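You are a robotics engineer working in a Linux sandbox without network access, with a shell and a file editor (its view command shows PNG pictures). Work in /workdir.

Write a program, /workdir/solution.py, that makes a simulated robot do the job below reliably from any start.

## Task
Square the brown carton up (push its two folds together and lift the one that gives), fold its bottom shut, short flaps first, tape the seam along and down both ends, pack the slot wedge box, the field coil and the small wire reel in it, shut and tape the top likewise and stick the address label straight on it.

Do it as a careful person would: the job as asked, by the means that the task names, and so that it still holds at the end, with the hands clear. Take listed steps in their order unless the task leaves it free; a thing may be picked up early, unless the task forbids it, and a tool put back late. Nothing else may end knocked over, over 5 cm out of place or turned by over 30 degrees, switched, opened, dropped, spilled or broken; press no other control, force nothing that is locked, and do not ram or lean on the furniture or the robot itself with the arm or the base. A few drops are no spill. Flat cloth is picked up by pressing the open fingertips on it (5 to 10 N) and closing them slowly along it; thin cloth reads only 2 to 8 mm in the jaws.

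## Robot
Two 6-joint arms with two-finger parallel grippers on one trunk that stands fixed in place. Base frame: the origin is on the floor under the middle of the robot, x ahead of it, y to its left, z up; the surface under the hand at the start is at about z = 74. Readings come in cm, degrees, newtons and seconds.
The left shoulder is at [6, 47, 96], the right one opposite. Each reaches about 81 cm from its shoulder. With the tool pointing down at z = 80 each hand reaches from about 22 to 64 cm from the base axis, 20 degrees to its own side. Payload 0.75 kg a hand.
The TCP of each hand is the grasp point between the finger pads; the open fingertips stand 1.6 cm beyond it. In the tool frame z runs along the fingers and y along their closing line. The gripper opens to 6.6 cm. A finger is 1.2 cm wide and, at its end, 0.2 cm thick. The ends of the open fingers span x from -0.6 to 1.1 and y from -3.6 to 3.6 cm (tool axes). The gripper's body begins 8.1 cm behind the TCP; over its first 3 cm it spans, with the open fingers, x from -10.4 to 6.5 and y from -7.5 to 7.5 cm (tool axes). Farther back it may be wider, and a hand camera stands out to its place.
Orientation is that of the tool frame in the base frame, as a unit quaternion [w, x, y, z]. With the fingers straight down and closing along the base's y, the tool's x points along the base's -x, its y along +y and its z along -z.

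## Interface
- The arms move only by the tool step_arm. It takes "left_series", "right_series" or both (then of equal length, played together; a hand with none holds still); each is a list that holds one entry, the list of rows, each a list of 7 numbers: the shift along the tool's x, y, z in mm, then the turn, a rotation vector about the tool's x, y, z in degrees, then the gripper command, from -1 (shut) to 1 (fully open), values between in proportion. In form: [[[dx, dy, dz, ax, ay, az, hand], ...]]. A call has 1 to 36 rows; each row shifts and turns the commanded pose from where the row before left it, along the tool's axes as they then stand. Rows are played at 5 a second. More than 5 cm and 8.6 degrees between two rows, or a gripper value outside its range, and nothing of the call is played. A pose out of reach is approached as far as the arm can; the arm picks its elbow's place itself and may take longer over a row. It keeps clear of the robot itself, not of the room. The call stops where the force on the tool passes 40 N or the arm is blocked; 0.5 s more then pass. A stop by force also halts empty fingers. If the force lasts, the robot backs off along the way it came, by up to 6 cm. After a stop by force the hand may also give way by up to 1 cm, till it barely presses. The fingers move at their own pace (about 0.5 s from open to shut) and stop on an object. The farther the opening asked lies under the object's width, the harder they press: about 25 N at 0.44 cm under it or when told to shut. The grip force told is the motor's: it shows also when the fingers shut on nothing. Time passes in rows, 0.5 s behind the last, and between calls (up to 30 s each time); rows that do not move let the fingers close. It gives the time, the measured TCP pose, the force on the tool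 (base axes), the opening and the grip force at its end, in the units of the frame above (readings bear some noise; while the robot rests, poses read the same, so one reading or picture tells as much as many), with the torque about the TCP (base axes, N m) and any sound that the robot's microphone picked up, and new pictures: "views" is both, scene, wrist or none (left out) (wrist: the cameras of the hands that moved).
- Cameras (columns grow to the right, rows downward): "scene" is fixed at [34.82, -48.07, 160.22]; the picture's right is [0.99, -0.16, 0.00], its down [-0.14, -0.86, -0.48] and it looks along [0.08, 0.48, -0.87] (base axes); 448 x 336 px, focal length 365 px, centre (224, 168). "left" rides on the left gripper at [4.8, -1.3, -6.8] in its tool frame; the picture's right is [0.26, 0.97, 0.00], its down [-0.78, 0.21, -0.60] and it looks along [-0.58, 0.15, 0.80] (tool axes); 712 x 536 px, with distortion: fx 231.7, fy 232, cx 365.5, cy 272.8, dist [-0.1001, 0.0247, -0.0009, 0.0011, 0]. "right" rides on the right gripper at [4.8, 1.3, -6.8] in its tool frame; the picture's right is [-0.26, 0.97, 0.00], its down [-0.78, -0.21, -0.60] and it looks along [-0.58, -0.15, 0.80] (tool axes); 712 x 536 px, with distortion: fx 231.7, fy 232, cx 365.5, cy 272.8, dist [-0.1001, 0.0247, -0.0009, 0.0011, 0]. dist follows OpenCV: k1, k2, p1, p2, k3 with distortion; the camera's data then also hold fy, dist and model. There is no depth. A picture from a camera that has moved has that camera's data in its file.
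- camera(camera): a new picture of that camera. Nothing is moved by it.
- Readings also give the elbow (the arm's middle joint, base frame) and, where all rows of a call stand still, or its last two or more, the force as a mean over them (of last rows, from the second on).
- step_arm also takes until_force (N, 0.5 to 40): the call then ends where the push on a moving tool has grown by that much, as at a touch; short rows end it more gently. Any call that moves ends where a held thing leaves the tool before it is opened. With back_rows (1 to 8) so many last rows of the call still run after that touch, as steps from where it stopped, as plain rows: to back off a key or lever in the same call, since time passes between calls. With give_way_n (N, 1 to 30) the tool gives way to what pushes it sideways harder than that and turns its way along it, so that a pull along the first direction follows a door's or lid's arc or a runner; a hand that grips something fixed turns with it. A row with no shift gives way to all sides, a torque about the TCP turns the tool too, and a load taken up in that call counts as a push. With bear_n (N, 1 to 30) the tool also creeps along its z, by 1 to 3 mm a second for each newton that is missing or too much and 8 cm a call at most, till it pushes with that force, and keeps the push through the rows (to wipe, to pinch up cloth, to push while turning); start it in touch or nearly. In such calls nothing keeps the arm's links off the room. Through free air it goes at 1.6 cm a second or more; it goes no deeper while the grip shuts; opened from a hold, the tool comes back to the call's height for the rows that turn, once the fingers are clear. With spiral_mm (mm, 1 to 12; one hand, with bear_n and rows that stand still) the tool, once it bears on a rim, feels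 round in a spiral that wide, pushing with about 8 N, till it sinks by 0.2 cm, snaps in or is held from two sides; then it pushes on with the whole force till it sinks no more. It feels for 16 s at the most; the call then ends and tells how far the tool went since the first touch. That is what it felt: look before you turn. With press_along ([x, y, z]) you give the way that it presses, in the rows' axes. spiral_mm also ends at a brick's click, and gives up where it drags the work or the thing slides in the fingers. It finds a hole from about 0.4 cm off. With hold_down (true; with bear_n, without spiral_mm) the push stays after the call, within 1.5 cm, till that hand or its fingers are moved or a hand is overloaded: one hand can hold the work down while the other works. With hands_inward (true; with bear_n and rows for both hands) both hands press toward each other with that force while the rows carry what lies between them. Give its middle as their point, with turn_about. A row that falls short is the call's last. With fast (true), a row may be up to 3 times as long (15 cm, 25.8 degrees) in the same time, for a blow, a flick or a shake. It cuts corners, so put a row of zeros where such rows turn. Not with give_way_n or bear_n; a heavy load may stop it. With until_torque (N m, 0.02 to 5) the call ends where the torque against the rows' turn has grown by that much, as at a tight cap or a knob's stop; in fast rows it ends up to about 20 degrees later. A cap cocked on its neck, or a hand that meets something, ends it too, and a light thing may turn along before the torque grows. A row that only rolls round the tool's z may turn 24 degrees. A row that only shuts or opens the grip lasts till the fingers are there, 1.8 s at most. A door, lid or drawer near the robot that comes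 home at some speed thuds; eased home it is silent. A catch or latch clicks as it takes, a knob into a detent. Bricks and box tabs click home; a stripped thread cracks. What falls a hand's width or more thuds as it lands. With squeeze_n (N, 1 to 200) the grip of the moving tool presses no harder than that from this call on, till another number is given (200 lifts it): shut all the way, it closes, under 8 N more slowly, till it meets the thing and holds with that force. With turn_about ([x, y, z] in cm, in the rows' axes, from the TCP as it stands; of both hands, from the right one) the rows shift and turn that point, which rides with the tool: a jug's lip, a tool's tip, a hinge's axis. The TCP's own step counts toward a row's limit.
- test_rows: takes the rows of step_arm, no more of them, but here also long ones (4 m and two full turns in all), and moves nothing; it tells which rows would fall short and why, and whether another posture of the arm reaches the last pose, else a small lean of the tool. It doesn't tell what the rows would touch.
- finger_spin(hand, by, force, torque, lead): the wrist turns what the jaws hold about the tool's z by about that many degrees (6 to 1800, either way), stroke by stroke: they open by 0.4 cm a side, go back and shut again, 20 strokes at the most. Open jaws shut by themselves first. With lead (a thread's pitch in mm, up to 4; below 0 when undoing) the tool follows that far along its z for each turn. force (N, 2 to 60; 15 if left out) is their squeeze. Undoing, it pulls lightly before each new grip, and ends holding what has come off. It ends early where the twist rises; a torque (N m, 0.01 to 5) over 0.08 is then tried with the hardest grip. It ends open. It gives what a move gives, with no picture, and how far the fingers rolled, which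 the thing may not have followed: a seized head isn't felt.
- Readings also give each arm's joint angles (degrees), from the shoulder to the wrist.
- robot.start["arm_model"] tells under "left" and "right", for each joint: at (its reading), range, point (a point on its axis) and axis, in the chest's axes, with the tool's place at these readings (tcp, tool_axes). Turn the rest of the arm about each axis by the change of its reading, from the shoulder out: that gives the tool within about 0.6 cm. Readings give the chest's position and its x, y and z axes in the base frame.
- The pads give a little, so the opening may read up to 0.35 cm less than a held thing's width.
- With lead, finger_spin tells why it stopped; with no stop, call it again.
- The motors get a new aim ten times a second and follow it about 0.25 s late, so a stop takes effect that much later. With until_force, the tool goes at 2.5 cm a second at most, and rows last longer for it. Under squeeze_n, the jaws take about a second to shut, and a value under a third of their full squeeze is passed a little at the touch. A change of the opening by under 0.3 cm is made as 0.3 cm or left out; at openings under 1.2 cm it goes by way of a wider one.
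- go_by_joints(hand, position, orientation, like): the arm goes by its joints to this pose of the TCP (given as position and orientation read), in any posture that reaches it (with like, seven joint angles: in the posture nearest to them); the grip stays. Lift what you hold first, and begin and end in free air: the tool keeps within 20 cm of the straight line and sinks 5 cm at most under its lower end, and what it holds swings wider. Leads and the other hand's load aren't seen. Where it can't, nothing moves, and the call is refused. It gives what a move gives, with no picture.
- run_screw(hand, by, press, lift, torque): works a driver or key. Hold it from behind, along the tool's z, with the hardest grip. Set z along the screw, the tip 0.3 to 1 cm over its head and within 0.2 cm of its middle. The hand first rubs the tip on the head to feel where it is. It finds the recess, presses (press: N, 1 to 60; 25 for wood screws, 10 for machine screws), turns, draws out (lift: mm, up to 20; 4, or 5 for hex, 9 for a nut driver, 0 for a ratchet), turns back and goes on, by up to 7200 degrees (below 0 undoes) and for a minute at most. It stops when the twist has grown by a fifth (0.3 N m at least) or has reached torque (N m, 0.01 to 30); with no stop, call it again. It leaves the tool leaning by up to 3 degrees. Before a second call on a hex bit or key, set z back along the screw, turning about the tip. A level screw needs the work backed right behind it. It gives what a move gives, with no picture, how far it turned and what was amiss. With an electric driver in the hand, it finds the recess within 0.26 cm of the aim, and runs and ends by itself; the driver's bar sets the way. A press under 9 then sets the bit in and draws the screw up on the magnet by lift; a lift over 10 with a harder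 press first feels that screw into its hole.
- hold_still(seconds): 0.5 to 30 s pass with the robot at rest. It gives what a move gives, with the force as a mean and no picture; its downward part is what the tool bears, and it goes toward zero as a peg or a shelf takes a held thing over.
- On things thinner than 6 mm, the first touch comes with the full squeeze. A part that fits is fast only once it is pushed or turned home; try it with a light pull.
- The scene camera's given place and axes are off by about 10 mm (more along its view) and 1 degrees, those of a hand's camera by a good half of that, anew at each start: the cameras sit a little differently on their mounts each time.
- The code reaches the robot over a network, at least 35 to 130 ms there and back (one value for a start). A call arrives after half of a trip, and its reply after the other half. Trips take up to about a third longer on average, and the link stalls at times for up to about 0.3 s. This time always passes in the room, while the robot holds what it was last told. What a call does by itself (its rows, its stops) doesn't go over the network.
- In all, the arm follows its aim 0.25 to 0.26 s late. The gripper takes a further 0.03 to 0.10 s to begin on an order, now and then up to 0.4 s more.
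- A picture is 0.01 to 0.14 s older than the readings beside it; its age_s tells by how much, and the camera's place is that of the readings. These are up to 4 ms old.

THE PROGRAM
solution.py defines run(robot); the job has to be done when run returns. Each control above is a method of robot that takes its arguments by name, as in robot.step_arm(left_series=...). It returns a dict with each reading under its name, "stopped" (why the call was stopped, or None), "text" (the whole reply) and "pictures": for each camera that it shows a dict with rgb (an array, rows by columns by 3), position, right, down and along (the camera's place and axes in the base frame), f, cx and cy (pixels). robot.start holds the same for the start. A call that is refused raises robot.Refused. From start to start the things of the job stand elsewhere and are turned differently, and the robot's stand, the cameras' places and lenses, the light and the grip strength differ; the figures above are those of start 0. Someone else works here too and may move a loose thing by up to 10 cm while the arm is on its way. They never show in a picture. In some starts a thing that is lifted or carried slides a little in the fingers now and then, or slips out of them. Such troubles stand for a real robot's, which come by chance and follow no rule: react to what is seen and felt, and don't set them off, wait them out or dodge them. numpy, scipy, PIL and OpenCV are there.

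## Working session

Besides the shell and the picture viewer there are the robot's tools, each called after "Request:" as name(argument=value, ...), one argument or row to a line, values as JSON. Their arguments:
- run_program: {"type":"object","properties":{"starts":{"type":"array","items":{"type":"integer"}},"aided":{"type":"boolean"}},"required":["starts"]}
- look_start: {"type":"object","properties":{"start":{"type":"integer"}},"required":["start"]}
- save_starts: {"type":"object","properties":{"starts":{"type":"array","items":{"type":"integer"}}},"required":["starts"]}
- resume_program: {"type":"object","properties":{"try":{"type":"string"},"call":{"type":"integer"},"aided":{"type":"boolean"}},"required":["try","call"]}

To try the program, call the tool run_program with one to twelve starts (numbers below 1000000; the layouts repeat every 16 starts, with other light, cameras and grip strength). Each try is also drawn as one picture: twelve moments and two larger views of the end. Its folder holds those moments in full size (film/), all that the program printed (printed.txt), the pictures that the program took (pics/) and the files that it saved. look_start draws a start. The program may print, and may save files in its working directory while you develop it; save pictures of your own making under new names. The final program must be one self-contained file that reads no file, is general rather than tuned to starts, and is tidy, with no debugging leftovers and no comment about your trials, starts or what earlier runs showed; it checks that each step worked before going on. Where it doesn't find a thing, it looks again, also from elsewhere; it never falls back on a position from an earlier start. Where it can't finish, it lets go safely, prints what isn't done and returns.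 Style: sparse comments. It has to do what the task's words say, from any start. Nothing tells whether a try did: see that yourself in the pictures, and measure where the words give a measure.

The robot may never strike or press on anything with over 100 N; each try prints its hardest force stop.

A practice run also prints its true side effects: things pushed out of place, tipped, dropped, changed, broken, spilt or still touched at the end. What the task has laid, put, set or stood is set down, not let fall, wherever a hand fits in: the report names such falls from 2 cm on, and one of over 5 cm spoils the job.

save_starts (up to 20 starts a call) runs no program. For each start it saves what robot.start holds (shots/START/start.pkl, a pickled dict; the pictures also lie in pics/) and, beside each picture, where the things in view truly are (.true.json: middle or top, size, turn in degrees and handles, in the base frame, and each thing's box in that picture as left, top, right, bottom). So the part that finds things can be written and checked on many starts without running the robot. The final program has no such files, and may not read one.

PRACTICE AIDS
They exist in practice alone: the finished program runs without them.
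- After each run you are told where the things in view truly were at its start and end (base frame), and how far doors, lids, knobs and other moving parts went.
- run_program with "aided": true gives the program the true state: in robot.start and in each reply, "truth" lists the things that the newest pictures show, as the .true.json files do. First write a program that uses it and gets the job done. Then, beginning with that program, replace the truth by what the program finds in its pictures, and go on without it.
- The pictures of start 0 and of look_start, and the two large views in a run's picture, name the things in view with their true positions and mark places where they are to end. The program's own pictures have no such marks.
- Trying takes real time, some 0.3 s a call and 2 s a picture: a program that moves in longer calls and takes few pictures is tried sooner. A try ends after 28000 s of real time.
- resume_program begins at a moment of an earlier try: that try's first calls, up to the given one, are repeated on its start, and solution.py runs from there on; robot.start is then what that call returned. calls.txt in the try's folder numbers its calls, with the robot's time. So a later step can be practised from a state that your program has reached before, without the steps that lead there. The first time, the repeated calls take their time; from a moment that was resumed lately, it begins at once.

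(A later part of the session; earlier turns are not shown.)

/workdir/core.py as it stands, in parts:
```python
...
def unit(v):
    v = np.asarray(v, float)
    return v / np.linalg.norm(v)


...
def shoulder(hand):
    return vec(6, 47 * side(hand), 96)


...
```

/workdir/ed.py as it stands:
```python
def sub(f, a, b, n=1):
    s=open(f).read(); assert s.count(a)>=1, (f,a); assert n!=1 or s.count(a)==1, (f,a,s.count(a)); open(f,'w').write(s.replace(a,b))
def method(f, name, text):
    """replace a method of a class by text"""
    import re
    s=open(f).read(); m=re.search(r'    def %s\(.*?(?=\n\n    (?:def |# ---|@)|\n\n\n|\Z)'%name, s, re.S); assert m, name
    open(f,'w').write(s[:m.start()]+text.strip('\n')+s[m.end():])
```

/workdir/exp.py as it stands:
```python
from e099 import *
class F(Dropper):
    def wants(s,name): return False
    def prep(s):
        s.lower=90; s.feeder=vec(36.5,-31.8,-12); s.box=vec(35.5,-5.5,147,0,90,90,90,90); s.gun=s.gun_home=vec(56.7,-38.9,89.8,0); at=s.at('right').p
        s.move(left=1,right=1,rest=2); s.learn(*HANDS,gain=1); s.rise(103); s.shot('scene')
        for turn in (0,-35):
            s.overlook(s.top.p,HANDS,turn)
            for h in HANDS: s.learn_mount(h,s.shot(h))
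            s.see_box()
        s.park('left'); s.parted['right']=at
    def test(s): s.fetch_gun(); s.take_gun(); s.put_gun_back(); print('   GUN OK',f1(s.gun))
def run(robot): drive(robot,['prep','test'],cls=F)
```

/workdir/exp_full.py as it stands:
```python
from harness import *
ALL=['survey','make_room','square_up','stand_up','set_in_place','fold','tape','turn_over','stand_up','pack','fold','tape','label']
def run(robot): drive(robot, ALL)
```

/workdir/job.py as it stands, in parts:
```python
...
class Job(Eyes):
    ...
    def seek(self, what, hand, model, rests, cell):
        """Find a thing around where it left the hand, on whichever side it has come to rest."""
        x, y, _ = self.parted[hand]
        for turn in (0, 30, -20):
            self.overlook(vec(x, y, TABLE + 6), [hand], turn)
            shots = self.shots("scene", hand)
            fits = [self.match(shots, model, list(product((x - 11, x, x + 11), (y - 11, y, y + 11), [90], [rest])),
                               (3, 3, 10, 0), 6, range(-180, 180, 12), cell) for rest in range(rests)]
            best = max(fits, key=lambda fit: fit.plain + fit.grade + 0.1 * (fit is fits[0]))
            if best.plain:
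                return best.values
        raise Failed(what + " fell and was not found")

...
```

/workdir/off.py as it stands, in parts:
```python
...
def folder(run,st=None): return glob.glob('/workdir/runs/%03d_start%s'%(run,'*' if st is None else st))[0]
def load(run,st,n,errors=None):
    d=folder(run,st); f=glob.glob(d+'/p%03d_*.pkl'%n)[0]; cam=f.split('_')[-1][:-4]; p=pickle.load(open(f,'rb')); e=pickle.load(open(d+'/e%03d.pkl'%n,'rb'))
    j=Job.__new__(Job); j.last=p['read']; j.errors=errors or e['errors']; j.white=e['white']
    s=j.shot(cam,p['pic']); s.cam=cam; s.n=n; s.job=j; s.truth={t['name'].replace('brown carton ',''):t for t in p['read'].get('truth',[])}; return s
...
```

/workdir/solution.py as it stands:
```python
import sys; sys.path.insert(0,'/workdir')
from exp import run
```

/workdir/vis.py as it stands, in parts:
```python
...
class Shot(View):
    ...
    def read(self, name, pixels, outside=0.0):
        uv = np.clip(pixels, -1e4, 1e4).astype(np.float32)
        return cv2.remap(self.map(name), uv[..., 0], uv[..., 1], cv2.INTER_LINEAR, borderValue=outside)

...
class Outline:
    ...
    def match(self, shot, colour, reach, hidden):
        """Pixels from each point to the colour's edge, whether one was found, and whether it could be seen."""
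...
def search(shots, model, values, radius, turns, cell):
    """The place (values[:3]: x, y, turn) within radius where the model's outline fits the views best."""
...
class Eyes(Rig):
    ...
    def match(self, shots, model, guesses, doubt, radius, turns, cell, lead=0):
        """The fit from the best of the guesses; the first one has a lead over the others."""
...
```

```bash
cd /workdir && python3 - <<'EOF'
from ed import *
sub('job.py','''            fits = [self.match(shots, model, list(product((x - 11, x, x + 11), (y - 11, y, y + 11), [90], [rest])),
                               (3, 3, 10, 0), 6, range(-180, 180, 12), cell) for rest in range(rests)]
''','''            fits = [fullest(shots, rest) for rest in range(rests)]
''')
sub('job.py','''        x, y, _ = self.parted[hand]
        for turn in (0, 30, -20):
''','''        def fullest(shots, rest):
            fits = [self.match(shots, model, list(product((x - 11, x, x + 11), (y - 11, y, y + 11), [quarter], [rest])),
                               (3, 3, 10, 0), 6, range(-45, 45, 9), cell) for quarter in (0, 90, 180, 270)]
            return max(fits, key=lambda fit: fit.count * fit.grade)

        x, y, _ = self.parted[hand]
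        for turn in (0, 30, -20):
''')
EOF
python3 - <<'EOF'
from off import *
import time
for ns,xy in (((40,41),(50.4,-49.9)),((40,41),(50.1,-50.3)),((40,41),(50.8,-49.4)),((19,20),(55,-45))):
    S=[load(101,213,n) for n in ns]
    j=S[1].job
    j.report=lambda f,m:None
    j.parted=dict(right=vec(*xy,80)); j.overlook=lambda *a:None; j.shots=lambda *a:S
    x,y=xy
    f=j.match(S, lying_gun, list(product((x - 11, x, x + 11), (y - 11, y, y + 11), [90], [0])),(3, 3, 10, 0), 6, range(-180, 180, 12), 1.0)
    t=time.time(); print('old',f.values,'new',j.seek('g','right',lying_gun,2,1.0),time.time()-t)
EOF
grep -h -B1 -A1 "FIT" runs/099_start*/log.txt | head -0; ls runs | tail -22; cat e099.py
```

```text
old [ 54.  -49.5 177.9   0. ] new [ 54.  -49.5 177.9   0. ] 4.327869415283203
old [ 54.  -49.5 177.9   0. ] new [ 54.  -49.5 177.9   0. ] 4.107324600219727
old [ 46.8 -50.6  -7.3   0. ] new [ 54.  -49.5 177.9   0. ] 4.258808135986328
old [ 61.2 -51.9 115.9   0. ] new [ 59.4 -51.5 136.3   1. ] 4.344817876815796
096_start98
096_start99
097_start69
097_start70
097_start73
097_start76
097_start77
098_start64
098_start65
098_start66
098_start67
098_start68
098_start69
098_start70
098_start71
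099_start64
099_start65
099_start67
099_start68
099_start71
100_start213
101_start213
from harness import *
class Dropper(Dev):
    """practice only: lets go of things in odd poses and shuts the empty fingers, as a slip would leave them"""
    def rng(s):
        if 'R' not in s.__dict__: s.R=np.random.default_rng(int(abs(s.robot.start['left_position'][0]*100+s.robot.start['right_position'][1]*100)))
        return s.R
    def go(s,**kw):
        f=sys._getframe(1); done=s.__dict__.setdefault('dropped',[])
        if not DRY and f.f_code.co_name=='carry' and f.f_locals.get('name') not in done and 'shift' not in f.f_locals and s.wants(f.f_locals['name']):
            done.append(f.f_locals['name']); return s.drop_good(kw['left'],f.f_locals['name'])
        if not DRY and f.f_code.co_name=='lift_gun' and 'tol' not in kw and 'gun' not in done and s.wants('gun'):
            done.append('gun'); return s.drop_gun(kw['right'])
        return Dev.go(s,**kw)
    def wants(s,name): return name in('gun','the field coil')
    def drop_good(s,up,name):
        r=s.rng(); kind=r.choice(['roll','roll','pitch']); p=up-r.uniform(6,10)*Z; Dev.go(s,left=p); way=unit(p.R[:,0]*(1,1,0))
        q=p.turned(Y,-r.uniform(62,75)) if kind=='roll' else p.turned(X,-r.uniform(50,60))
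        q=q.turned(Z,r.uniform(-25,10))+(r.uniform(-2,2),r.uniform(-2,3),0)
        print('   DROP',name,kind); s.travel(left=q); s.move(left=1,rest=3); Dev.go(s,left=q.back(3)+4*Z); s.move(left=-1,rest=2); s.travel(left=up); return False
    def drop_gun(s,up):
        r=s.rng(); kind='edge'; print('   DROP gun',kind); Dev.go(s,right=up-6*Z)
        if kind=='flat':
            p=(up-9*Z).turned(Z,r.uniform(-25,50))+(r.uniform(-3,3),r.uniform(-7,-2),0); s.travel(right=p); s.move(right=1,rest=3); Dev.go(s,right=p+8*Z)
        else:
            v=vec(r.uniform(57,62),r.uniform(-51,-46),r.uniform(80,118),0)
            s.places['right']=s.gun_grip(s.gun,GRIP)+(0,-5,0); s.put_back('right'); s.gun=s.gun+(0,-5,0,0); H=on_handle(-5.5,-6); s.reach_gun(H); Dev.go(s,right=s.gun_grip(s.gun,H),speed=6,tol=.3); s.move(right=-1,rest=3)
            s.move(right=[s.gun_grip(s.gun,H)+Z,s.gun_grip(v,H)+Z,s.gun_grip(v,H)],speed=6); s.move(right=.5,rest=2); s.rise(TABLE+14,'right'); s.gun=v; s.reach_gun(H)
            H=H.turned(X,24); Dev.go(s,right=gun_frame(s.gun)@H+3*Z,tol=.3); Dev.go(s,right=gun_frame(s.gun)@H,speed=6,tol=.3); s.move(right=-1,rest=3); w=s.width('right')
            def at(a):
                R=rot(Y,-21.8*sin(a)**2)@rot(X,-a); low=(np.vstack([disc(3.55,.88,-2.6,5.4),disc(3.55,.88,2.2,5.4)])@R.T)[:,2].min()
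                return placed(s.gun,TABLE-low+.2)@Pose(R=R)@H
            end=90 if w>2.6 else 72
            s.move(right=[at(a) for a in np.linspace(0,end,7)],speed=5,spin=18); s.move(right=0.6,rest=3); p=s.aim('right'); Dev.go(s,right=[p.back(6),p.back(6)+15*Z],speed=6); print('   width was',w)
        s.move(right=-1,rest=2); return False
    def seek(s,what,*a):
        try: v=Dev.seek(s,what,*a)
        except Failed as e: v=e
        t=s.robot.truth.get(what[4:].replace('tape gun','blue tape gun'),{}); print('   SEEK',what,'#%d'%s.robot.n,v if isinstance(v,Failed) else f1(v),'TRUE',t.get('centre'),t.get('yaw'),'tilt',t.get('tilt'),flush=True)
        if isinstance(v,Failed): raise v
        return v
class E(Dropper):
    def see_box(s,*a,**k): pass
    def look_inside(s): pass
    def extra(s,text): return ' '.join('%s %s/%.0f'%(k[:5],f1(t['centre']),t['tilt']) for k,t in s.robot.fresh.items() if k[:2] in('sl','fi','sm'))
    def goods_test(s):
        s.box=vec(40,-1,147,0,90,-15,90,-15); s.lower=90; s.park('right')
        for g in GOODS[1:2]:
            try: s.pack_one(g[0],g[1],g[2],g[3],vec(*g[4])+(0,0,.6)); print('   PACKED',g[0])
            except Failed as e: print('   FAILED',e); s.places['left']=None; s.move(left=1); s.rise(100,'left')
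        s.park('left')
    def gun_test(s):
        s.take_gun(); s.put_gun_back(); print('   GUN OK',f1(s.gun),f1(s.gun_home))
def run(robot): drive(robot,['survey','goods_test','gun_test'],cls=E)
```

```bash
cd /workdir && grep -H "SEEK" runs/098_start*/log.txt runs/099_start*/log.txt | sed 's#runs/##; s#/log.txt:##' > tmp/seeks.txt; nproc; cat > tmp/seekchk.py <<'EOF'
import sys; sys.path.insert(0,'/workdir')
from off import *
import re
from multiprocessing import Pool
def one(line):
    run,st=map(int,re.match(r'(\d+)_start(\d+)',line).groups()); n=int(re.search(r'#(\d+)',line).group(1))
    name=line.split('SEEK ')[1].split(' #')[0]
    try:
        ns=sorted(int(os.path.basename(f)[1:4]) for f in glob.glob(folder(run,st)+'/p*.pkl')); ns=[k for k in ns if k<=n][-2:]
        S=[load(run,st,k) for k in ns]
    except Exception as e: return line+' ERR %s'%e
    j=S[1].job; j.report=lambda f,m:None; h=S[1].cam
    e=S[1].told.p; way=unit((shoulder(h)-e)*(1,1,0)); t=e-18*way
    j.parted={h:t}; j.overlook=lambda *a:None; j.shots=lambda *a:S
    if 'gun' in name: model,rests,cell=lying_gun,2,1.0
    else:
        g=[g for g in GOODS if g[0]==name][0]; model,rests,cell=(lambda v:g[1](v,TABLE+.6)),len(g[2]),.6
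    try: v=f1(j.seek(name,h,model,rests,cell))
    except Failed as e: v='none'
    return line.strip()[:150]+'  NEW '+str(v)
with Pool(4) as p:
    for r in p.map(one,open('tmp/seeks.txt').read().splitlines()): print(r)
EOF
timeout 200 python3 tmp/seekchk.py
```

```text
2
098_start64   SEEK the field coil #46 [66.1 26.3 64.1 0.0] TRUE [66.8, 26.7, 75.6] -118.0 tilt 180  NEW [66.2 26.3 53.0 0.0]
098_start64   SEEK the small wire reel #88 [63.6 19.0 77.9 0.0] TRUE [64.2, 19.4, 75.9] -118.0 tilt 180  NEW [63.6 19.0 -0.1 0.0]
098_start65   SEEK the slot wedge box #30 [43.3 31.3 -86.8 0.0] TRUE [43.6, 31.8, 76.1] -87.0 tilt 0  NEW [43.3 31.3 273.2 0.0]
098_start65   SEEK the field coil #71 [63.3 37.5 196.2 1.0] TRUE [63.9, 38.1, 76.1] -163.0 tilt 90  NEW [63.4 37.5 195.2 1.0]
098_start65   SEEK the small wire reel #108 [54.8 22.4 165.4 1.0] TRUE [55.1, 23.3, 76.9] -24.0 tilt 81  NEW [54.7 22.4 -16.5 1.0]
098_start66   SEEK the slot wedge box #30 [41.0 20.8 -88.3 0.0] TRUE [41.3, 21.0, 76.2] -89.0 tilt 1  NEW [41.0 20.8 271.7 0.0]
098_start66   SEEK the field coil #69 [61.3 31.5 204.0 1.0] TRUE [61.8, 31.9, 76.1] -154.0 tilt 90  NEW [61.3 31.6 205.2 1.0]
098_start66   SEEK the small wire reel #109 [65.5 21.6 77.7 0.0] TRUE [66.2, 21.9, 75.9] -103.0 tilt 180  NEW [65.5 21.6 -8.8 0.0]
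098_start66   SEEK the tape gun #166 [70.0 -50.9 29.4 0.0] TRUE [70.6, -50.8, 76.9] 29.0 tilt 0  NEW [69.9 -50.9 29.4 0.0]
098_start66   SEEK the tape gun #180 [70.0 -50.9 29.5 0.0] TRUE [70.6, -50.9, 76.9] 29.0 tilt 0  NEW [70.0 -50.9 29.5 0.0]
098_start66   SEEK the tape gun #194 [70.2 -51.0 30.0 0.0] TRUE [70.8, -51.0, 76.9] 30.0 tilt 0  NEW [70.2 -51.1 30.0 0.0]
098_start66   SEEK the tape gun #207 [70.3 -51.2 30.6 0.0] TRUE [71.0, -51.2, 76.9] 30.0 tilt 0  NEW [70.3 -51.2 30.5 0.0]
098_start66   SEEK the tape gun #230 [58.7 -40.8 98.7 0.0] TRUE [59.4, -40.6, 76.9] 99.0 tilt 0  NEW [58.7 -40.8 98.7 0.0]
098_start67   SEEK the slot wedge box #32 [46.5 32.3 -38.1 1.0] TRUE [47.7, 33.2, 76.1] -37.0 tilt 0  NEW [47.4 32.8 -37.2 0.0]
098_start67   SEEK the field coil #69 [64.6 37.0 135.2 0.0] TRUE [65.3, 37.9, 75.6] -46.0 tilt 180  NEW [64.6 37.0 -45.4 0.0]
098_start67   SEEK the small wire reel #151 [68.5 16.4 138.3 0.0] TRUE [69.2, 17.2, 75.9] -135.0 tilt 180  NEW [68.5 16.4 -45.1 0.0]
098_start67   SEEK the tape gun #259 [61.3 -50.0 73.4 0.0] TRUE [61.8, -49.6, 76.9] 74.0 tilt 0  NEW [61.3 -50.0 73.3 0.0]
098_start67   SEEK the tape gun #280 [54.7 -41.2 79.5 0.0] TRUE [55.4, -40.8, 76.9] 80.0 tilt 0  NEW [54.7 -41.2 79.5 0.0]
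098_start68   SEEK the slot wedge box #30 [45.7 24.7 252.9 0.0] TRUE [46.0, 23.6, 76.1] -108.0 tilt 0  NEW [45.8 24.7 252.7 0.0]
098_start68   SEEK the field coil #70 [45.6 35.9 200.6 1.0] TRUE [46.1, 34.7, 76.7] -160.0 tilt 90  NEW [45.6 35.9 21.5 1.0]
098_start68   SEEK the small wire reel #109 [51.3 19.4 81.8 0.0] TRUE [51.6, 17.8, 76.4] -99.0 tilt 12  NEW [51.3 19.4 77.7 0.0]
098_start68   SEEK the tape gun #163 [68.9 -58.6 14.1 0.0] TRUE [68.4, -59.9, 76.9] 13.0 tilt 0  NEW [68.8 -58.6 14.2 0.0]
098_start68   SEEK the tape gun #179 [69.0 -58.7 13.8 0.0] TRUE [68.4, -60.0, 76.9] 13.0 tilt 0  NEW [69.0 -58.7 13.8 0.0]
098_start68   SEEK the tape gun #192 [69.4 -59.2 13.1 0.0] TRUE [68.8, -60.5, 76.9] 12.0 tilt 0  NEW [69.4 -59.2 13.1 0.0]
098_start68   SEEK the tape gun #213 [56.5 -39.5 108.8 0.0] TRUE [56.3, -40.7, 76.9] 108.0 tilt 0  NEW [56.5 -39.6 108.7 0.0]
098_start69   SEEK the slot wedge box #32 [53.7 27.6 241.8 0.0] TRUE [50.8, 28.1, 79.8] -124.0 tilt 6  NEW [53.7 27.6 241.6 0.0]
098_start69   SEEK the field coil #130 [59.2 30.3 57.5 1.0] TRUE [59.9, 30.1, 76.1] -122.0 tilt 90  NEW [59.2 30.3 58.0 1.0]
098_start69   SEEK the small wire reel #173 [57.7 16.2 44.0 1.0] TRUE [58.3, 15.5, 76.6] -135.0 tilt 90  NEW [57.6 16.2 46.7 1.0]
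098_start69   SEEK the tape gun #213 [62.2 -46.8 96.8 0.0] TRUE [62.4, -47.0, 76.9] 96.0 tilt 0  NEW [62.3 -46.8 96.8 0.0]
098_start69   SEEK the tape gun #235 [56.5 -38.9 89.7 0.0] TRUE [56.6, -38.9, 76.9] 90.0 tilt 0  NEW [56.5 -38.9 89.7 0.0]
098_start70   SEEK the slot wedge box #31 [44.2 29.6 -88.7 0.0] TRUE [44.8, 29.7, 76.1] -89.0 tilt 0  NEW [44.2 29.6 271.3 0.0]
098_start70   SEEK the field coil #79 [59.2 33.7 152.5 1.0] TRUE [60.1, 33.9, 76.1] 150.0 tilt 90  NEW [59.2 33.7 152.5 1.0]
098_start70   SEEK the small wire reel #122 the small wire reel fell and was not found TRUE [99.6, 20.4, 76.6] -177.0 tilt 90  NEW none
098_start71   SEEK the slot wedge box #30 [42.5 22.2 -82.7 0.0] TRUE [42.5, 22.2, 76.2] -83.0 tilt 1  NEW [42.5 22.2 -82.0 0.0]
098_start71   SEEK the field coil #70 [49.3 29.6 122.9 2.0] TRUE [50.6, 31.4, 77.6] -94.0 tilt 48  NEW [49.2 29.6 -58.4 2.0]
098_start71   SEEK the field coil #86 [50.3 34.7 151.7 0.0] TRUE [50.2, 34.8, 76.2] 155.0 tilt 0  NEW [50.3 34.7 -25.3 0.0]
098_start71   SEEK the tape gun #190 [67.4 -55.3 35.1 0.0] TRUE [68.4, -55.0, 76.9] 35.0 tilt 0  NEW [67.4 -55.3 35.2 0.0]
098_start71   SEEK the tape gun #210 [51.0 -34.3 -62.5 1.0] TRUE [55.7, -39.6, 76.9] 85.0 tilt 0  NEW [55.2 -40.1 84.4 0.0]
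098_start71   SEEK the tape gun #219 [55.2 -40.0 84.5 0.0] TRUE [55.7, -39.6, 76.9] 85.0 tilt 0  NEW [55.2 -40.0 84.5 0.0]
099_start64   SEEK the field coil #32 [58.2 31.8 204.0 2.0] TRUE [58.5, 32.2, 76.5] -156.0 tilt 94  NEW [58.1 31.9 208.0 2.0]
099_start64   SEEK the tape gun #98 [64.5 -48.3 97.0 0.0] TRUE [65.2, -48.3, 76.9] 97.0 tilt 0  NEW [64.5 -48.3 97.0 0.0]
099_start64   SEEK the tape gun #124 [53.6 -35.4 86.0 0.0] TRUE [54.2, -35.4, 76.9] 87.0 tilt 0  NEW [53.6 -35.4 85.9 0.0]
099_start65   SEEK the field coil #30 [52.6 32.7 119.6 0.0] TRUE [52.3, 32.9, 77.3] -83.0 tilt 30  NEW [52.6 32.7 120.5 0.0]
099_start65   SEEK the tape gun #95 [63.6 -44.9 103.3 0.0] TRUE [64.0, -44.7, 76.9] 103.0 tilt 0  NEW [63.6 -44.9 103.3 0.0]
099_start65   SEEK the tape gun #115 [55.6 -38.9 87.0 0.0] TRUE [56.0, -38.6, 76.9] 87.0 tilt 0  NEW [55.6 -38.9 87.0 0.0]
099_start67   SEEK the field coil #32 [63.6 36.0 200.9 2.0] TRUE [64.4, 36.7, 76.6] 108.0 tilt 90  NEW [63.6 36.0 200.7 2.0]
099_start67   SEEK the tape gun #97 [64.2 -49.5 92.4 0.0] TRUE [65.1, -49.2, 76.9] 93.0 tilt 0  NEW [64.2 -49.5 92.4 0.0]
099_start67   SEEK the tape gun #119 [55.8 -41.7 79.8 0.0] TRUE [56.6, -41.3, 76.9] 81.0 tilt 0  NEW [55.8 -41.7 79.8 0.0]
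099_start68   SEEK the field coil #30 [52.4 37.7 190.3 2.0] TRUE [52.8, 36.6, 77.2] 2.0 tilt 90  NEW [52.4 37.6 0.5 2.0]
099_start68   SEEK the tape gun #99 [62.3 -48.6 70.7 0.0] TRUE [62.2, -49.9, 76.9] 71.0 tilt 0  NEW [62.3 -48.6 70.7 0.0]
099_start68   SEEK the tape gun #124 [56.9 -40.4 107.4 0.0] TRUE [56.7, -41.5, 76.9] 107.0 tilt 0  NEW [56.8 -40.4 107.4 0.0]
099_start71   SEEK the field coil #30 [49.2 31.5 96.3 0.0] TRUE [49.2, 31.5, 76.2] -82.0 tilt 0  NEW [49.2 31.5 97.8 0.0]
099_start71   SEEK the tape gun #92 [60.0 -48.8 92.5 0.0] TRUE [60.7, -48.6, 76.9] 94.0 tilt 0  NEW [60.0 -48.8 92.5 0.0]
099_start71   SEEK the tape gun #114 [55.0 -39.8 85.1 0.0] TRUE [55.5, -39.3, 76.9] 86.0 tilt 0  NEW [55.0 -39.8 85.1 0.0]
```

```bash
cd /workdir && cp exp_full.py exp.py; PIV=-19 timeout 250 python3 dry.py 100 2>&1 | tail -12; python3 assemble.py && python3 -m pyflakes solution.py 2>/dev/null; wc -l solution.py; diff <(cat sol_096.py) solution.py | grep -c '^[<>]'
```

```text
DRY call 1 left room/pos/q 39.381111971802994 [ 35.   23.5 104.4] [38.1  2.2 90.3  1.8 86.6 37.5] jump 2 q2 -13
dry ok: calls 291 rows 2127
1778 lines
1778 solution.py
260
```

```bash
cd /workdir && sed -n 1,440p solution.py; tail -45 solution.py
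```

```text
"""Squares a flat carton up, shuts and tapes its bottom, packs it, shuts and tapes its top and labels it.

Lengths are in cm, angles in degrees and forces in N; poses are in the base frame.
"""
import re
from copy import copy
from itertools import product

import cv2
import numpy as np
from scipy.linalg import block_diag
from scipy.spatial.transform import Rotation

HANDS = ("left", "right")
X, Y, Z = np.eye(3)
DOWN = np.diag([-1.0, 1.0, -1.0])


class Failed(Exception):
    pass


# ---------------------------------------------------------------- geometry

def vec(*a):
    return np.array(a, float)


def cos(degrees):
    return np.cos(np.radians(degrees))


def sin(degrees):
    return np.sin(np.radians(degrees))


def unit(v):
    v = np.asarray(v, float)
    return v / np.linalg.norm(v)


def rot(axis, degrees):
    return Rotation.from_rotvec(unit(axis) * degrees, degrees=True).as_matrix()


def rotvec(R):
    return Rotation.from_matrix(R).as_rotvec(degrees=True)


def from_rotvec(v):
    return Rotation.from_rotvec(v, degrees=True).as_matrix()


def heading(v):
    return np.degrees(np.arctan2(v[1], v[0]))


def wrap(a, period=360.0):
    return (a + period / 2) % period - period / 2


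def tool(z, y):
    """Tool axes with the fingers along z, closing as nearly as possible along y."""
    z = unit(z)
    y = unit(y - z * np.dot(y, z))
    return np.column_stack([np.cross(y, z), y, z])


class Pose:
    """A place and axes; for a hand also the force it is to push with there."""

    def __init__(self, p=(0, 0, 0), R=np.eye(3), push=(0, 0, 0)):
        self.p, self.R, self.push = np.array(p, float), np.array(R, float), np.array(push, float)

    def pushing(self, force):
        return Pose(self.p, self.R, force)

    def __matmul__(self, o):
        if isinstance(o, Pose):
            return Pose(self.p + self.R @ o.p, self.R @ o.R)
        return self.p + np.asarray(o, float) @ self.R.T

    def __add__(self, shift):
        return Pose(self.p + shift, self.R, self.push)

    def __sub__(self, shift):
        return Pose(self.p - shift, self.R, self.push)

    def inv(self):
        return Pose(-self.R.T @ self.p, self.R.T)

    def back(self, cm):
        return self + self.R[:, 2] * -cm

    def turned(self, axis, degrees, about=None):
        about = self.p if about is None else about
        Q = rot(axis, degrees)
        return Pose(about + Q @ (self.p - about), Q @ self.R, self.push)

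    def toward(self, o, t):
        return Pose(self.p + t * (o.p - self.p), self.R @ from_rotvec(t * rotvec(self.R.T @ o.R)),
                    self.push + t * (o.push - self.push))

    def gap(self, o):
        return np.linalg.norm(o.p - self.p), np.linalg.norm(rotvec(self.R.T @ o.R))


def slipped(pose, slip, pivot):
    Q = from_rotvec(slip[3:])
    return Pose(pivot + slip[:3] + Q @ (pose.p - pivot), Q @ pose.R, pose.push)


# ---------------------------------------------------------------- arms

UPPER, UPPER_BEND, FORE, HAND_LEN = 30.59, 11.2, 30.0, 20.0
LIMITS = np.array([[-175, 175], [-104, 70], [2, 178], [-175, 175], [-105, 126], [-175, 175]], float)


def side(hand):
    return 1 if hand == "left" else -1


def shoulder(hand):
    return vec(6, 47 * side(hand), 96)


def joints_for(hand, pose, near=None):
    """Joint angles that reach the pose: those next to `near`, else with the wrist bent the usual way."""
    s = -side(hand)
    w = pose.p - HAND_LEN * pose.R[:, 2] - shoulder(hand)
    d = np.linalg.norm(w)
    if d > UPPER + FORE - 0.05:
        return None
    az = heading(w)
    slope = np.degrees(np.arctan2(np.hypot(w[0], w[1]), w[2]))
    a = np.degrees(np.arccos(np.clip((UPPER ** 2 + d * d - FORE ** 2) / (2 * UPPER * d), -1, 1)))
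    b = np.degrees(np.arccos(np.clip((FORE ** 2 + d * d - UPPER ** 2) / (2 * FORE * d), -1, 1)))
    q2 = slope - a - UPPER_BEND
    M = (rot(Z, az) @ rot(Y, slope + b)).T @ pose.R
    bend = np.degrees(np.arccos(np.clip(M[2, 2], -1, 1)))
    r1, r2 = heading(M[:, 2]), np.degrees(np.arctan2(M[2, 1], -M[2, 0]))
    both = [vec(s * az, q2, slope + b - q2, wrap(s * r1 + k), m * bend, wrap(s * r2 + k))
            for k, m in ((0, 1), (180, -1))]
    if near is None:
        return both[0]
    for q in both:
        q[[3, 5]] = near[[3, 5]] + wrap(q[[3, 5]] - near[[3, 5]])
    return min(both, key=lambda q: np.abs(q - near)[3:].sum())


def arm_frames(hand, q):
    """Tool pose, and each joint's axis and a point on it."""
    s = -side(hand)
    R1 = rot(Z, s * q[0])
    elbow = shoulder(hand) + UPPER * (R1 @ rot(Y, q[1] + UPPER_BEND))[:, 2]
    R3 = R1 @ rot(Y, q[1] + q[2])
    wrist = elbow + FORE * R3[:, 2]
    R5 = R3 @ rot(Z, s * q[3]) @ rot(Y, q[4])
    axes = np.array([s * Z, R1[:, 1], R1[:, 1], s * R3[:, 2], R5[:, 1], s * R5[:, 2]])
    points = np.array([shoulder(hand), shoulder(hand), elbow, wrist, wrist, wrist])
    return Pose(wrist + HAND_LEN * R5[:, 2], R5 @ rot(Z, s * q[5])), axes, points


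def joint_room(q):
    return -99.0 if q is None else float(np.minimum(q - LIMITS[:, 0], LIMITS[:, 1] - q).min())


def within_reach(hand, pose, point):
    """The pose, leaned toward the shoulder about that point of the tool where the arm is too short for it."""
    pivot = pose @ point
    axis = np.cross(pose.back(HAND_LEN).p - pivot, shoulder(hand) - pivot)
    for degrees in np.arange(0, 30, 0.5):
        leaned = pose.turned(axis, degrees, pivot)
        if np.linalg.norm(leaned.back(HAND_LEN).p - shoulder(hand)) < 59.8 and joints_for(hand, leaned)[1] < 68.5:
            return leaned
    return pose


def swing(hand, q0, goal):
    """Poses from the joints q0 to the goal: the TCP goes straight while the wrist joints turn evenly."""
    q1 = joints_for(hand, goal)
    if joint_room(q1) < 0:
        raise Failed(f"the {hand} hand cannot reach {np.round(goal.p)}")
    p0, way = arm_frames(hand, q0)[0].p, []
    for t in np.linspace(0, 1, 13)[1:-1]:
        q = q0 + t * (q1 - q0)
        for _ in range(6):
            pose, axes, points = arm_frames(hand, q)
            J = np.radians(np.cross(axes[:3], pose.p - points[:3]).T)
            q[:3] += np.linalg.solve(J.T @ J + 0.003 * np.eye(3), J.T @ (p0 + t * (goal.p - p0) - pose.p))
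            q[2] = max(q[2], 22)
        way.append(arm_frames(hand, q)[0])
    return way + [goal]


def grip_for(width):
    return float(np.clip(width / 3.3 - 1, -1, 1))


TIP = vec(0.3, 0, 1.6)
STICTION = vec(0.17, 0.62, 0.45, 0.17, 0.15, 0.13)
SAG = vec(0, 0.020, 0.023, 0.04, 0.035, 0.03)
GIVE = vec(0.787, 0.2, 0.2, 0.743, 0.35, 1.5) / 100


def command_for(hand, q, drift, push=(0, 0, 0), load=None):
    """The pose to ask for so that the soft joints, moving the ways in `drift`, come to rest at q."""
    pose, axes, points = arm_frames(hand, q)
    lever = np.einsum("ij,ij->i", axes, np.cross(pose @ vec(-1.5, 0, -11) - points, -Z))
    torque = np.einsum("ij,ij->i", axes, np.cross(pose @ (TIP if load is None else load[2]) - points, push))
    if load is not None:
        torque += np.einsum("ij,ij->i", axes, np.cross(pose @ load[1] - points, load[0] * Z))
    return arm_frames(hand, q + STICTION * drift - SAG * lever + GIVE * torque)[0]


def turning(axes, arms):
    """What turns about the axes do to a point at the end of the arms."""
    return np.vstack([np.radians(np.cross(axes, arms)).T, axes.T])


class Errors:
    """What the readings hide: the scene camera's place and, per arm, its joints' zeros, its seat and its camera."""
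    AT = {"left": 6, "right": 24}

    def __init__(self):
        arm = [0.7, 0.7, 0.7, 4, 2, 4] + [0.5, 0.5, 0.4, 0.6, 0.6, 0.8] + [0.5] * 6
        self.mean, self.spread = np.zeros(42), np.diag(vec(0.7, 0.7, 1, 0.7, 0.7, 0.7, *arm, *arm) ** 2)

    def on_tool(self, hand, q):
        pose, axes, points = arm_frames(hand, q)
        effect = np.zeros((6, 42))
        effect[:, self.AT[hand]:][:, :12] = np.hstack([turning(axes, pose.p - points), np.eye(6, 3),
                                                       turning(np.eye(3), pose.p - shoulder(hand))])
        return effect

    def on_camera(self, hand, pose, eye):
        effect = np.zeros((6, 42))
        effect[:, self.AT[hand] + 12:][:, :6] = np.hstack([np.eye(6, 3) @ pose.R, turning(pose.R.T, pose.p - eye)])
        return effect


class Rig:
    """Turns true poses into rows, making up for the readings' errors and the joints' sag and friction."""

    def __init__(self, robot):
        self.robot, self.last, self.errors = robot, robot.start, Errors()
        self.grip, self.heard = {h: 1.0 for h in HANDS}, []
        self.drift = {h: np.zeros(6) for h in HANDS}
        self.load, self.parted = dict.fromkeys(HANDS), dict.fromkeys(HANDS)
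        self.wanted = {h: self.read(h) for h in HANDS}
        self.asked = {h: command_for(h, self.joints(h), 0) for h in HANDS}

    def read(self, hand):
        w, x, y, z = self.last[hand + "_orientation"]
        return Pose(self.last[hand + "_position"], Rotation.from_quat([x, y, z, w]).as_matrix())

    def joints(self, hand):
        return np.delete(np.array(self.last[hand + "_joint angles"], float), 2)

    def width(self, hand):
        return self.last[hand + "_gripper_width"]

    def truly(self, hand, pose):
        return slipped(pose, self.errors.on_tool(hand, self.joints(hand)) @ self.errors.mean, pose.p)

    def at(self, hand):
        return self.truly(hand, self.read(hand))

    def aim(self, hand):
        return self.truly(hand, self.wanted[hand])

    def touching(self, hand):
        """Where the hand has come to rest on something; further moves and pushes count from there."""
        self.wanted[hand] = self.read(hand).pushing(self.wanted[hand].push)
        return self.at(hand)

    def reachable(self, hand, pose):
        return within_reach(hand, pose, 0 * Z if self.load[hand] is None else self.load[hand][2])

    def as_read(self, hand, pose, near=None):
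        """The reading at which the hand is truly at the pose, and its joints."""
        q = joints_for(hand, self.reachable(hand, pose), near)
        for _ in range(2):
            if q is None:
                raise Failed(f"the {hand} hand cannot reach {np.round(pose.p)}")
            read = self.reachable(hand, slipped(pose, -self.errors.on_tool(hand, q) @ self.errors.mean, pose.p))
            q = joints_for(hand, read, q)
        return read, q

    def call(self, name, **kw):
        """Notes the tape's sounds, and where fingers come together: a thing that slips out falls near there."""
        apart = [h for h in HANDS if self.width(h) > 1.2]
        self.last = getattr(self.robot, name)(**kw)
        self.parted.update({h: self.at(h).p for h in apart if self.width(h) <= 1.2})
        self.heard += re.findall("rip|snap", "".join(re.findall("heard:.*", self.last["text"])))
        return self.last

    def move(self, **kw):
        """Play waypoints (left=..., right=...): each a Pose, a grip value or (Pose, grip)."""
        ways = {}
        for h in [h for h in HANDS if h in kw]:
            items, ways[h] = kw.pop(h), []
            pose, grip, q = self.wanted[h], self.grip[h], self.joints(h)
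            for item in items if isinstance(items, list) else [items]:
                for part in item if isinstance(item, tuple) else (item,):
                    if isinstance(part, Pose):
                        pose, q = self.as_read(h, part, q)
                    else:
                        grip = part
                ways[h].append((pose, grip))
        return self.follow(ways, **kw)

    def follow(self, ways, speed=12.0, spin=32.0, rest=0, **kw):
        now = {h: (self.wanted[h], self.grip[h]) for h in ways}
        steps = {h: [] for h in ways}
        for i in range(max(map(len, ways.values()))):
            goal, n = {h: w[min(i, len(w) - 1)] for h, w in ways.items()}, 1
            for h in ways:
                cm, deg = now[h][0].gap(goal[h][0])
                newtons = np.linalg.norm(goal[h][0].push - now[h][0].push)
                n = max(n, int(np.ceil(max(cm * 5 / speed, deg * 5 / spin, newtons / 5) - 1e-6)))
            for h in ways:
                steps[h] += [(now[h][0].toward(goal[h][0], (k + 1) / n), goal[h][1]) for k in range(n)]
            now = goal
        rows = {h: self.compensate(h, steps[h] + [now[h]] * rest) for h in ways}
        total = len(next(iter(rows.values())))
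        size = int(np.ceil(total / np.ceil(total / 36)))
        return all(self.play({h: r[i:i + size] for h, r in rows.items()}, **kw) for i in range(0, total, size))

    def wanted_joints(self, hand):
        q = joints_for(hand, self.wanted[hand], self.joints(hand))
        return self.joints(hand) if q is None else q

    def compensate(self, hand, steps):
        q, drift, asked, out = self.wanted_joints(hand), self.drift[hand], self.asked[hand], []
        for pose, grip in steps:
            pose = self.reachable(hand, pose)
            new = joints_for(hand, pose, q)
            if joint_room(new) < 0:
                raise Failed(f"the {hand} hand cannot reach {np.round(pose.p)}")
            drift = np.clip(drift + (new - q) / 0.12, -1, 1)
            q, want = new, command_for(hand, new, drift, pose.push, self.load[hand])
            cm, deg = asked.gap(want)
            asked = asked.toward(want, 1 / max(1, cm / 4.95, deg / 8.5))
            out.append((asked, grip, pose, drift))
        return out

    def play(self, rows, **kw):
        for h, chunk in rows.items():
            poses = [self.asked[h]] + [row[0] for row in chunk]
            shifts = [a.inv() @ b for a, b in zip(poses, poses[1:])]
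            kw[h + "_series"] = [[[float(v) for v in (*(10 * d.p), *rotvec(d.R), row[1])]
                                  for d, row in zip(shifts, chunk)]]
        reply = self.call("step_arm", views="none", **kw)
        cut = bool(reply["stopped"]) or "commanded pose" in reply["text"] or "out of reach" in reply["text"]
        for h, chunk in rows.items():
            self.asked[h], self.grip[h], self.wanted[h], self.drift[h] = chunk[-1]
        if cut:
            self.learn(*rows, gain=1)
        return not cut

    def learn(self, *hands, gain=0.8):
        """In free air: take what is left of the error into the idea of the commanded pose."""
        for h in hands:
            q = joints_for(h, self.read(h), self.joints(h))
            q = self.joints(h) if q is None else q
            self.asked[h] = self.asked[h].toward(command_for(h, q, self.drift[h], load=self.load[h]), gain)
            self.wanted[h] = self.read(h)

    def settle(self, hands, tol):
        goals = {h: self.wanted[h] for h in hands}
        self.learn(*hands)
        for _ in range(3 if tol else 0):
            off = {h: [(g, self.grip[h])] for h, g in goals.items()
                   if self.read(h).gap(g)[0] > tol or self.read(h).gap(g)[1] > 5 * tol}
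            if not off:
                break
            self.follow(off)
            self.learn(*off)

    def go(self, tol=None, **kw):
        """A move through free air; with tol, repeated until the readings are that near the goal."""
        done = self.move(**kw)
        self.settle([h for h in HANDS if h in kw], tol)
        return done

    def travel(self, grip=None, tol=None, speed=20, **goals):
        """A free move that may turn the hands far."""
        ways = {h: [(pose, self.grip[h] if grip is None else grip)
                    for pose in swing(h, self.wanted_joints(h), self.as_read(h, goal)[0])] for h, goal in goals.items()}
        done = self.follow(ways, speed=speed, spin=38)
        self.settle(list(goals), tol)
        return done


# ---------------------------------------------------------------- cameras

class View:
    """One picture with its lens and place."""

    def __init__(self, pic):
        self.rgb = np.asarray(pic["rgb"])
        U, _, V = np.linalg.svd(np.column_stack([pic["right"], pic["down"], pic["along"]]))
        self.pose = Pose(pic["position"], U @ V)
        self.K = np.array([[pic["f"], 0, pic["cx"]], [0, pic.get("fy", pic["f"]), pic["cy"]], [0, 0, 1.0]])
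        self.dist = np.array(pic.get("dist", np.zeros(5)), float)

    def project(self, points):
        c = self.pose.inv() @ points
        depth = np.maximum(c[..., 2], 1e-3)
        x, y = c[..., 0] / depth, c[..., 1] / depth
        k1, k2, p1, p2, k3 = self.dist
        r = np.minimum(x * x + y * y, 9.0)
        s = 1 + r * (k1 + r * (k2 + r * k3))
        xd = x * s + 2 * p1 * x * y + p2 * (r + 2 * x * x)
        yd = y * s + p1 * (r + 2 * y * y) + 2 * p2 * x * y
        return np.stack([self.K[0, 2] + self.K[0, 0] * xd, self.K[1, 2] + self.K[1, 1] * yd], -1)

    def sample(self, points, image=None):
        uv = np.clip(self.project(points), -1e4, 1e4).astype(np.float32)
        return cv2.remap(self.rgb if image is None else image, uv[..., 0], uv[..., 1], cv2.INTER_LINEAR)


# ---------------------------------------------------------------- seeing

TABLE, LABEL_HEIGHT = 74.0, 81.5


def ramp(v, lo, hi):
    return np.clip((v - lo) / (hi - lo), 0, 1).astype(np.float32)


def tones(rgb):
    """Per pixel: warmth (red over blue), greenness and lightness, all logarithmic."""
    L = np.log(cv2.GaussianBlur(rgb.astype(np.float32), (0, 0), 0.7) + 6)
    return np.dstack([L[..., 0] - L[..., 2], L[..., 1] - (L[..., 0] + L[..., 2]) / 2, L.mean(2)])


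def table_tone(view, tone, usual):
    """The table's tone in a view; once that camera's usual one is known, only its lightness is taken anew."""
        press(far, beside, 14)
        self.move(right=reared(0, 0, 1.4), rest=1)
        for attempt in attempts("the label did not come off the finger"):
            pitch = 45 + 8 * attempt
            way = [reared(0.3, 12, 2), reared(0.5, pitch - 20), reared(0.8, pitch - 5), reared(2, pitch), reared(3.5, pitch)]
            whole = self.move(right=way, speed=3, spin=20)
            if whole and (self.aim("right") @ TIP - self.at("right") @ TIP) @ self.top.R[:, 0] < 0.9:
                break
        clear = reared(4.5, 45)[0] + 5 * Z
        self.go(right=[clear, clear + 10 * self.top.R[:, 1] + 3 * Z])
        self.park("right")
        press(beside, middle, 9)
        press(middle, near, 9)
        self.go(left=dab(*near, 10))
        self.overlook(laid.p, ["left"], -50)
        stuck = self.look("the label on the carton", ["left"], laid.p[2], lambda v: label_at(placed(v, laid.p[2])),
                          (*laid.p[:2], heading(laid.R[:, 0])), (3, 3, 10), 4, cell=0.5)
        self.park("left")
        if abs(wrap(stuck[2] - self.box[2], 180)) > 8:
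            raise Failed("the label is not straight")


def run(robot):
    job = Job(robot)
    stages = [("find the things", job.survey),
              ("square the carton up", job.make_room, job.square_up, job.stand_up),
              ("fold the bottom shut", job.fold),
              ("tape the bottom", job.tape),
              ("turn the carton over", job.turn_over, job.stand_up),
              ("pack the goods", job.pack),
              ("fold the top shut", job.fold),
              ("tape the top", job.tape),
              ("stick the label on", job.label)]
    for i, (what, *steps) in enumerate(stages):
        try:
            for step in steps:
                step()
        except Exception as trouble:
            print(f"Stopped because {trouble}. Not done: " + ", ".join(stage[0] for stage in stages[i:]) + ".")
            try:
                job.let_go()
            except Exception as more:
                print(f"The hands are not clear because {more}.")
            return
        print("Done:", what)
```

```bash
cd /workdir && cp solution.py sol_102.py && cp core.py core_102.py && cp vis.py vis_102.py && cp job.py job_102.py
```

```text
(no output)
```

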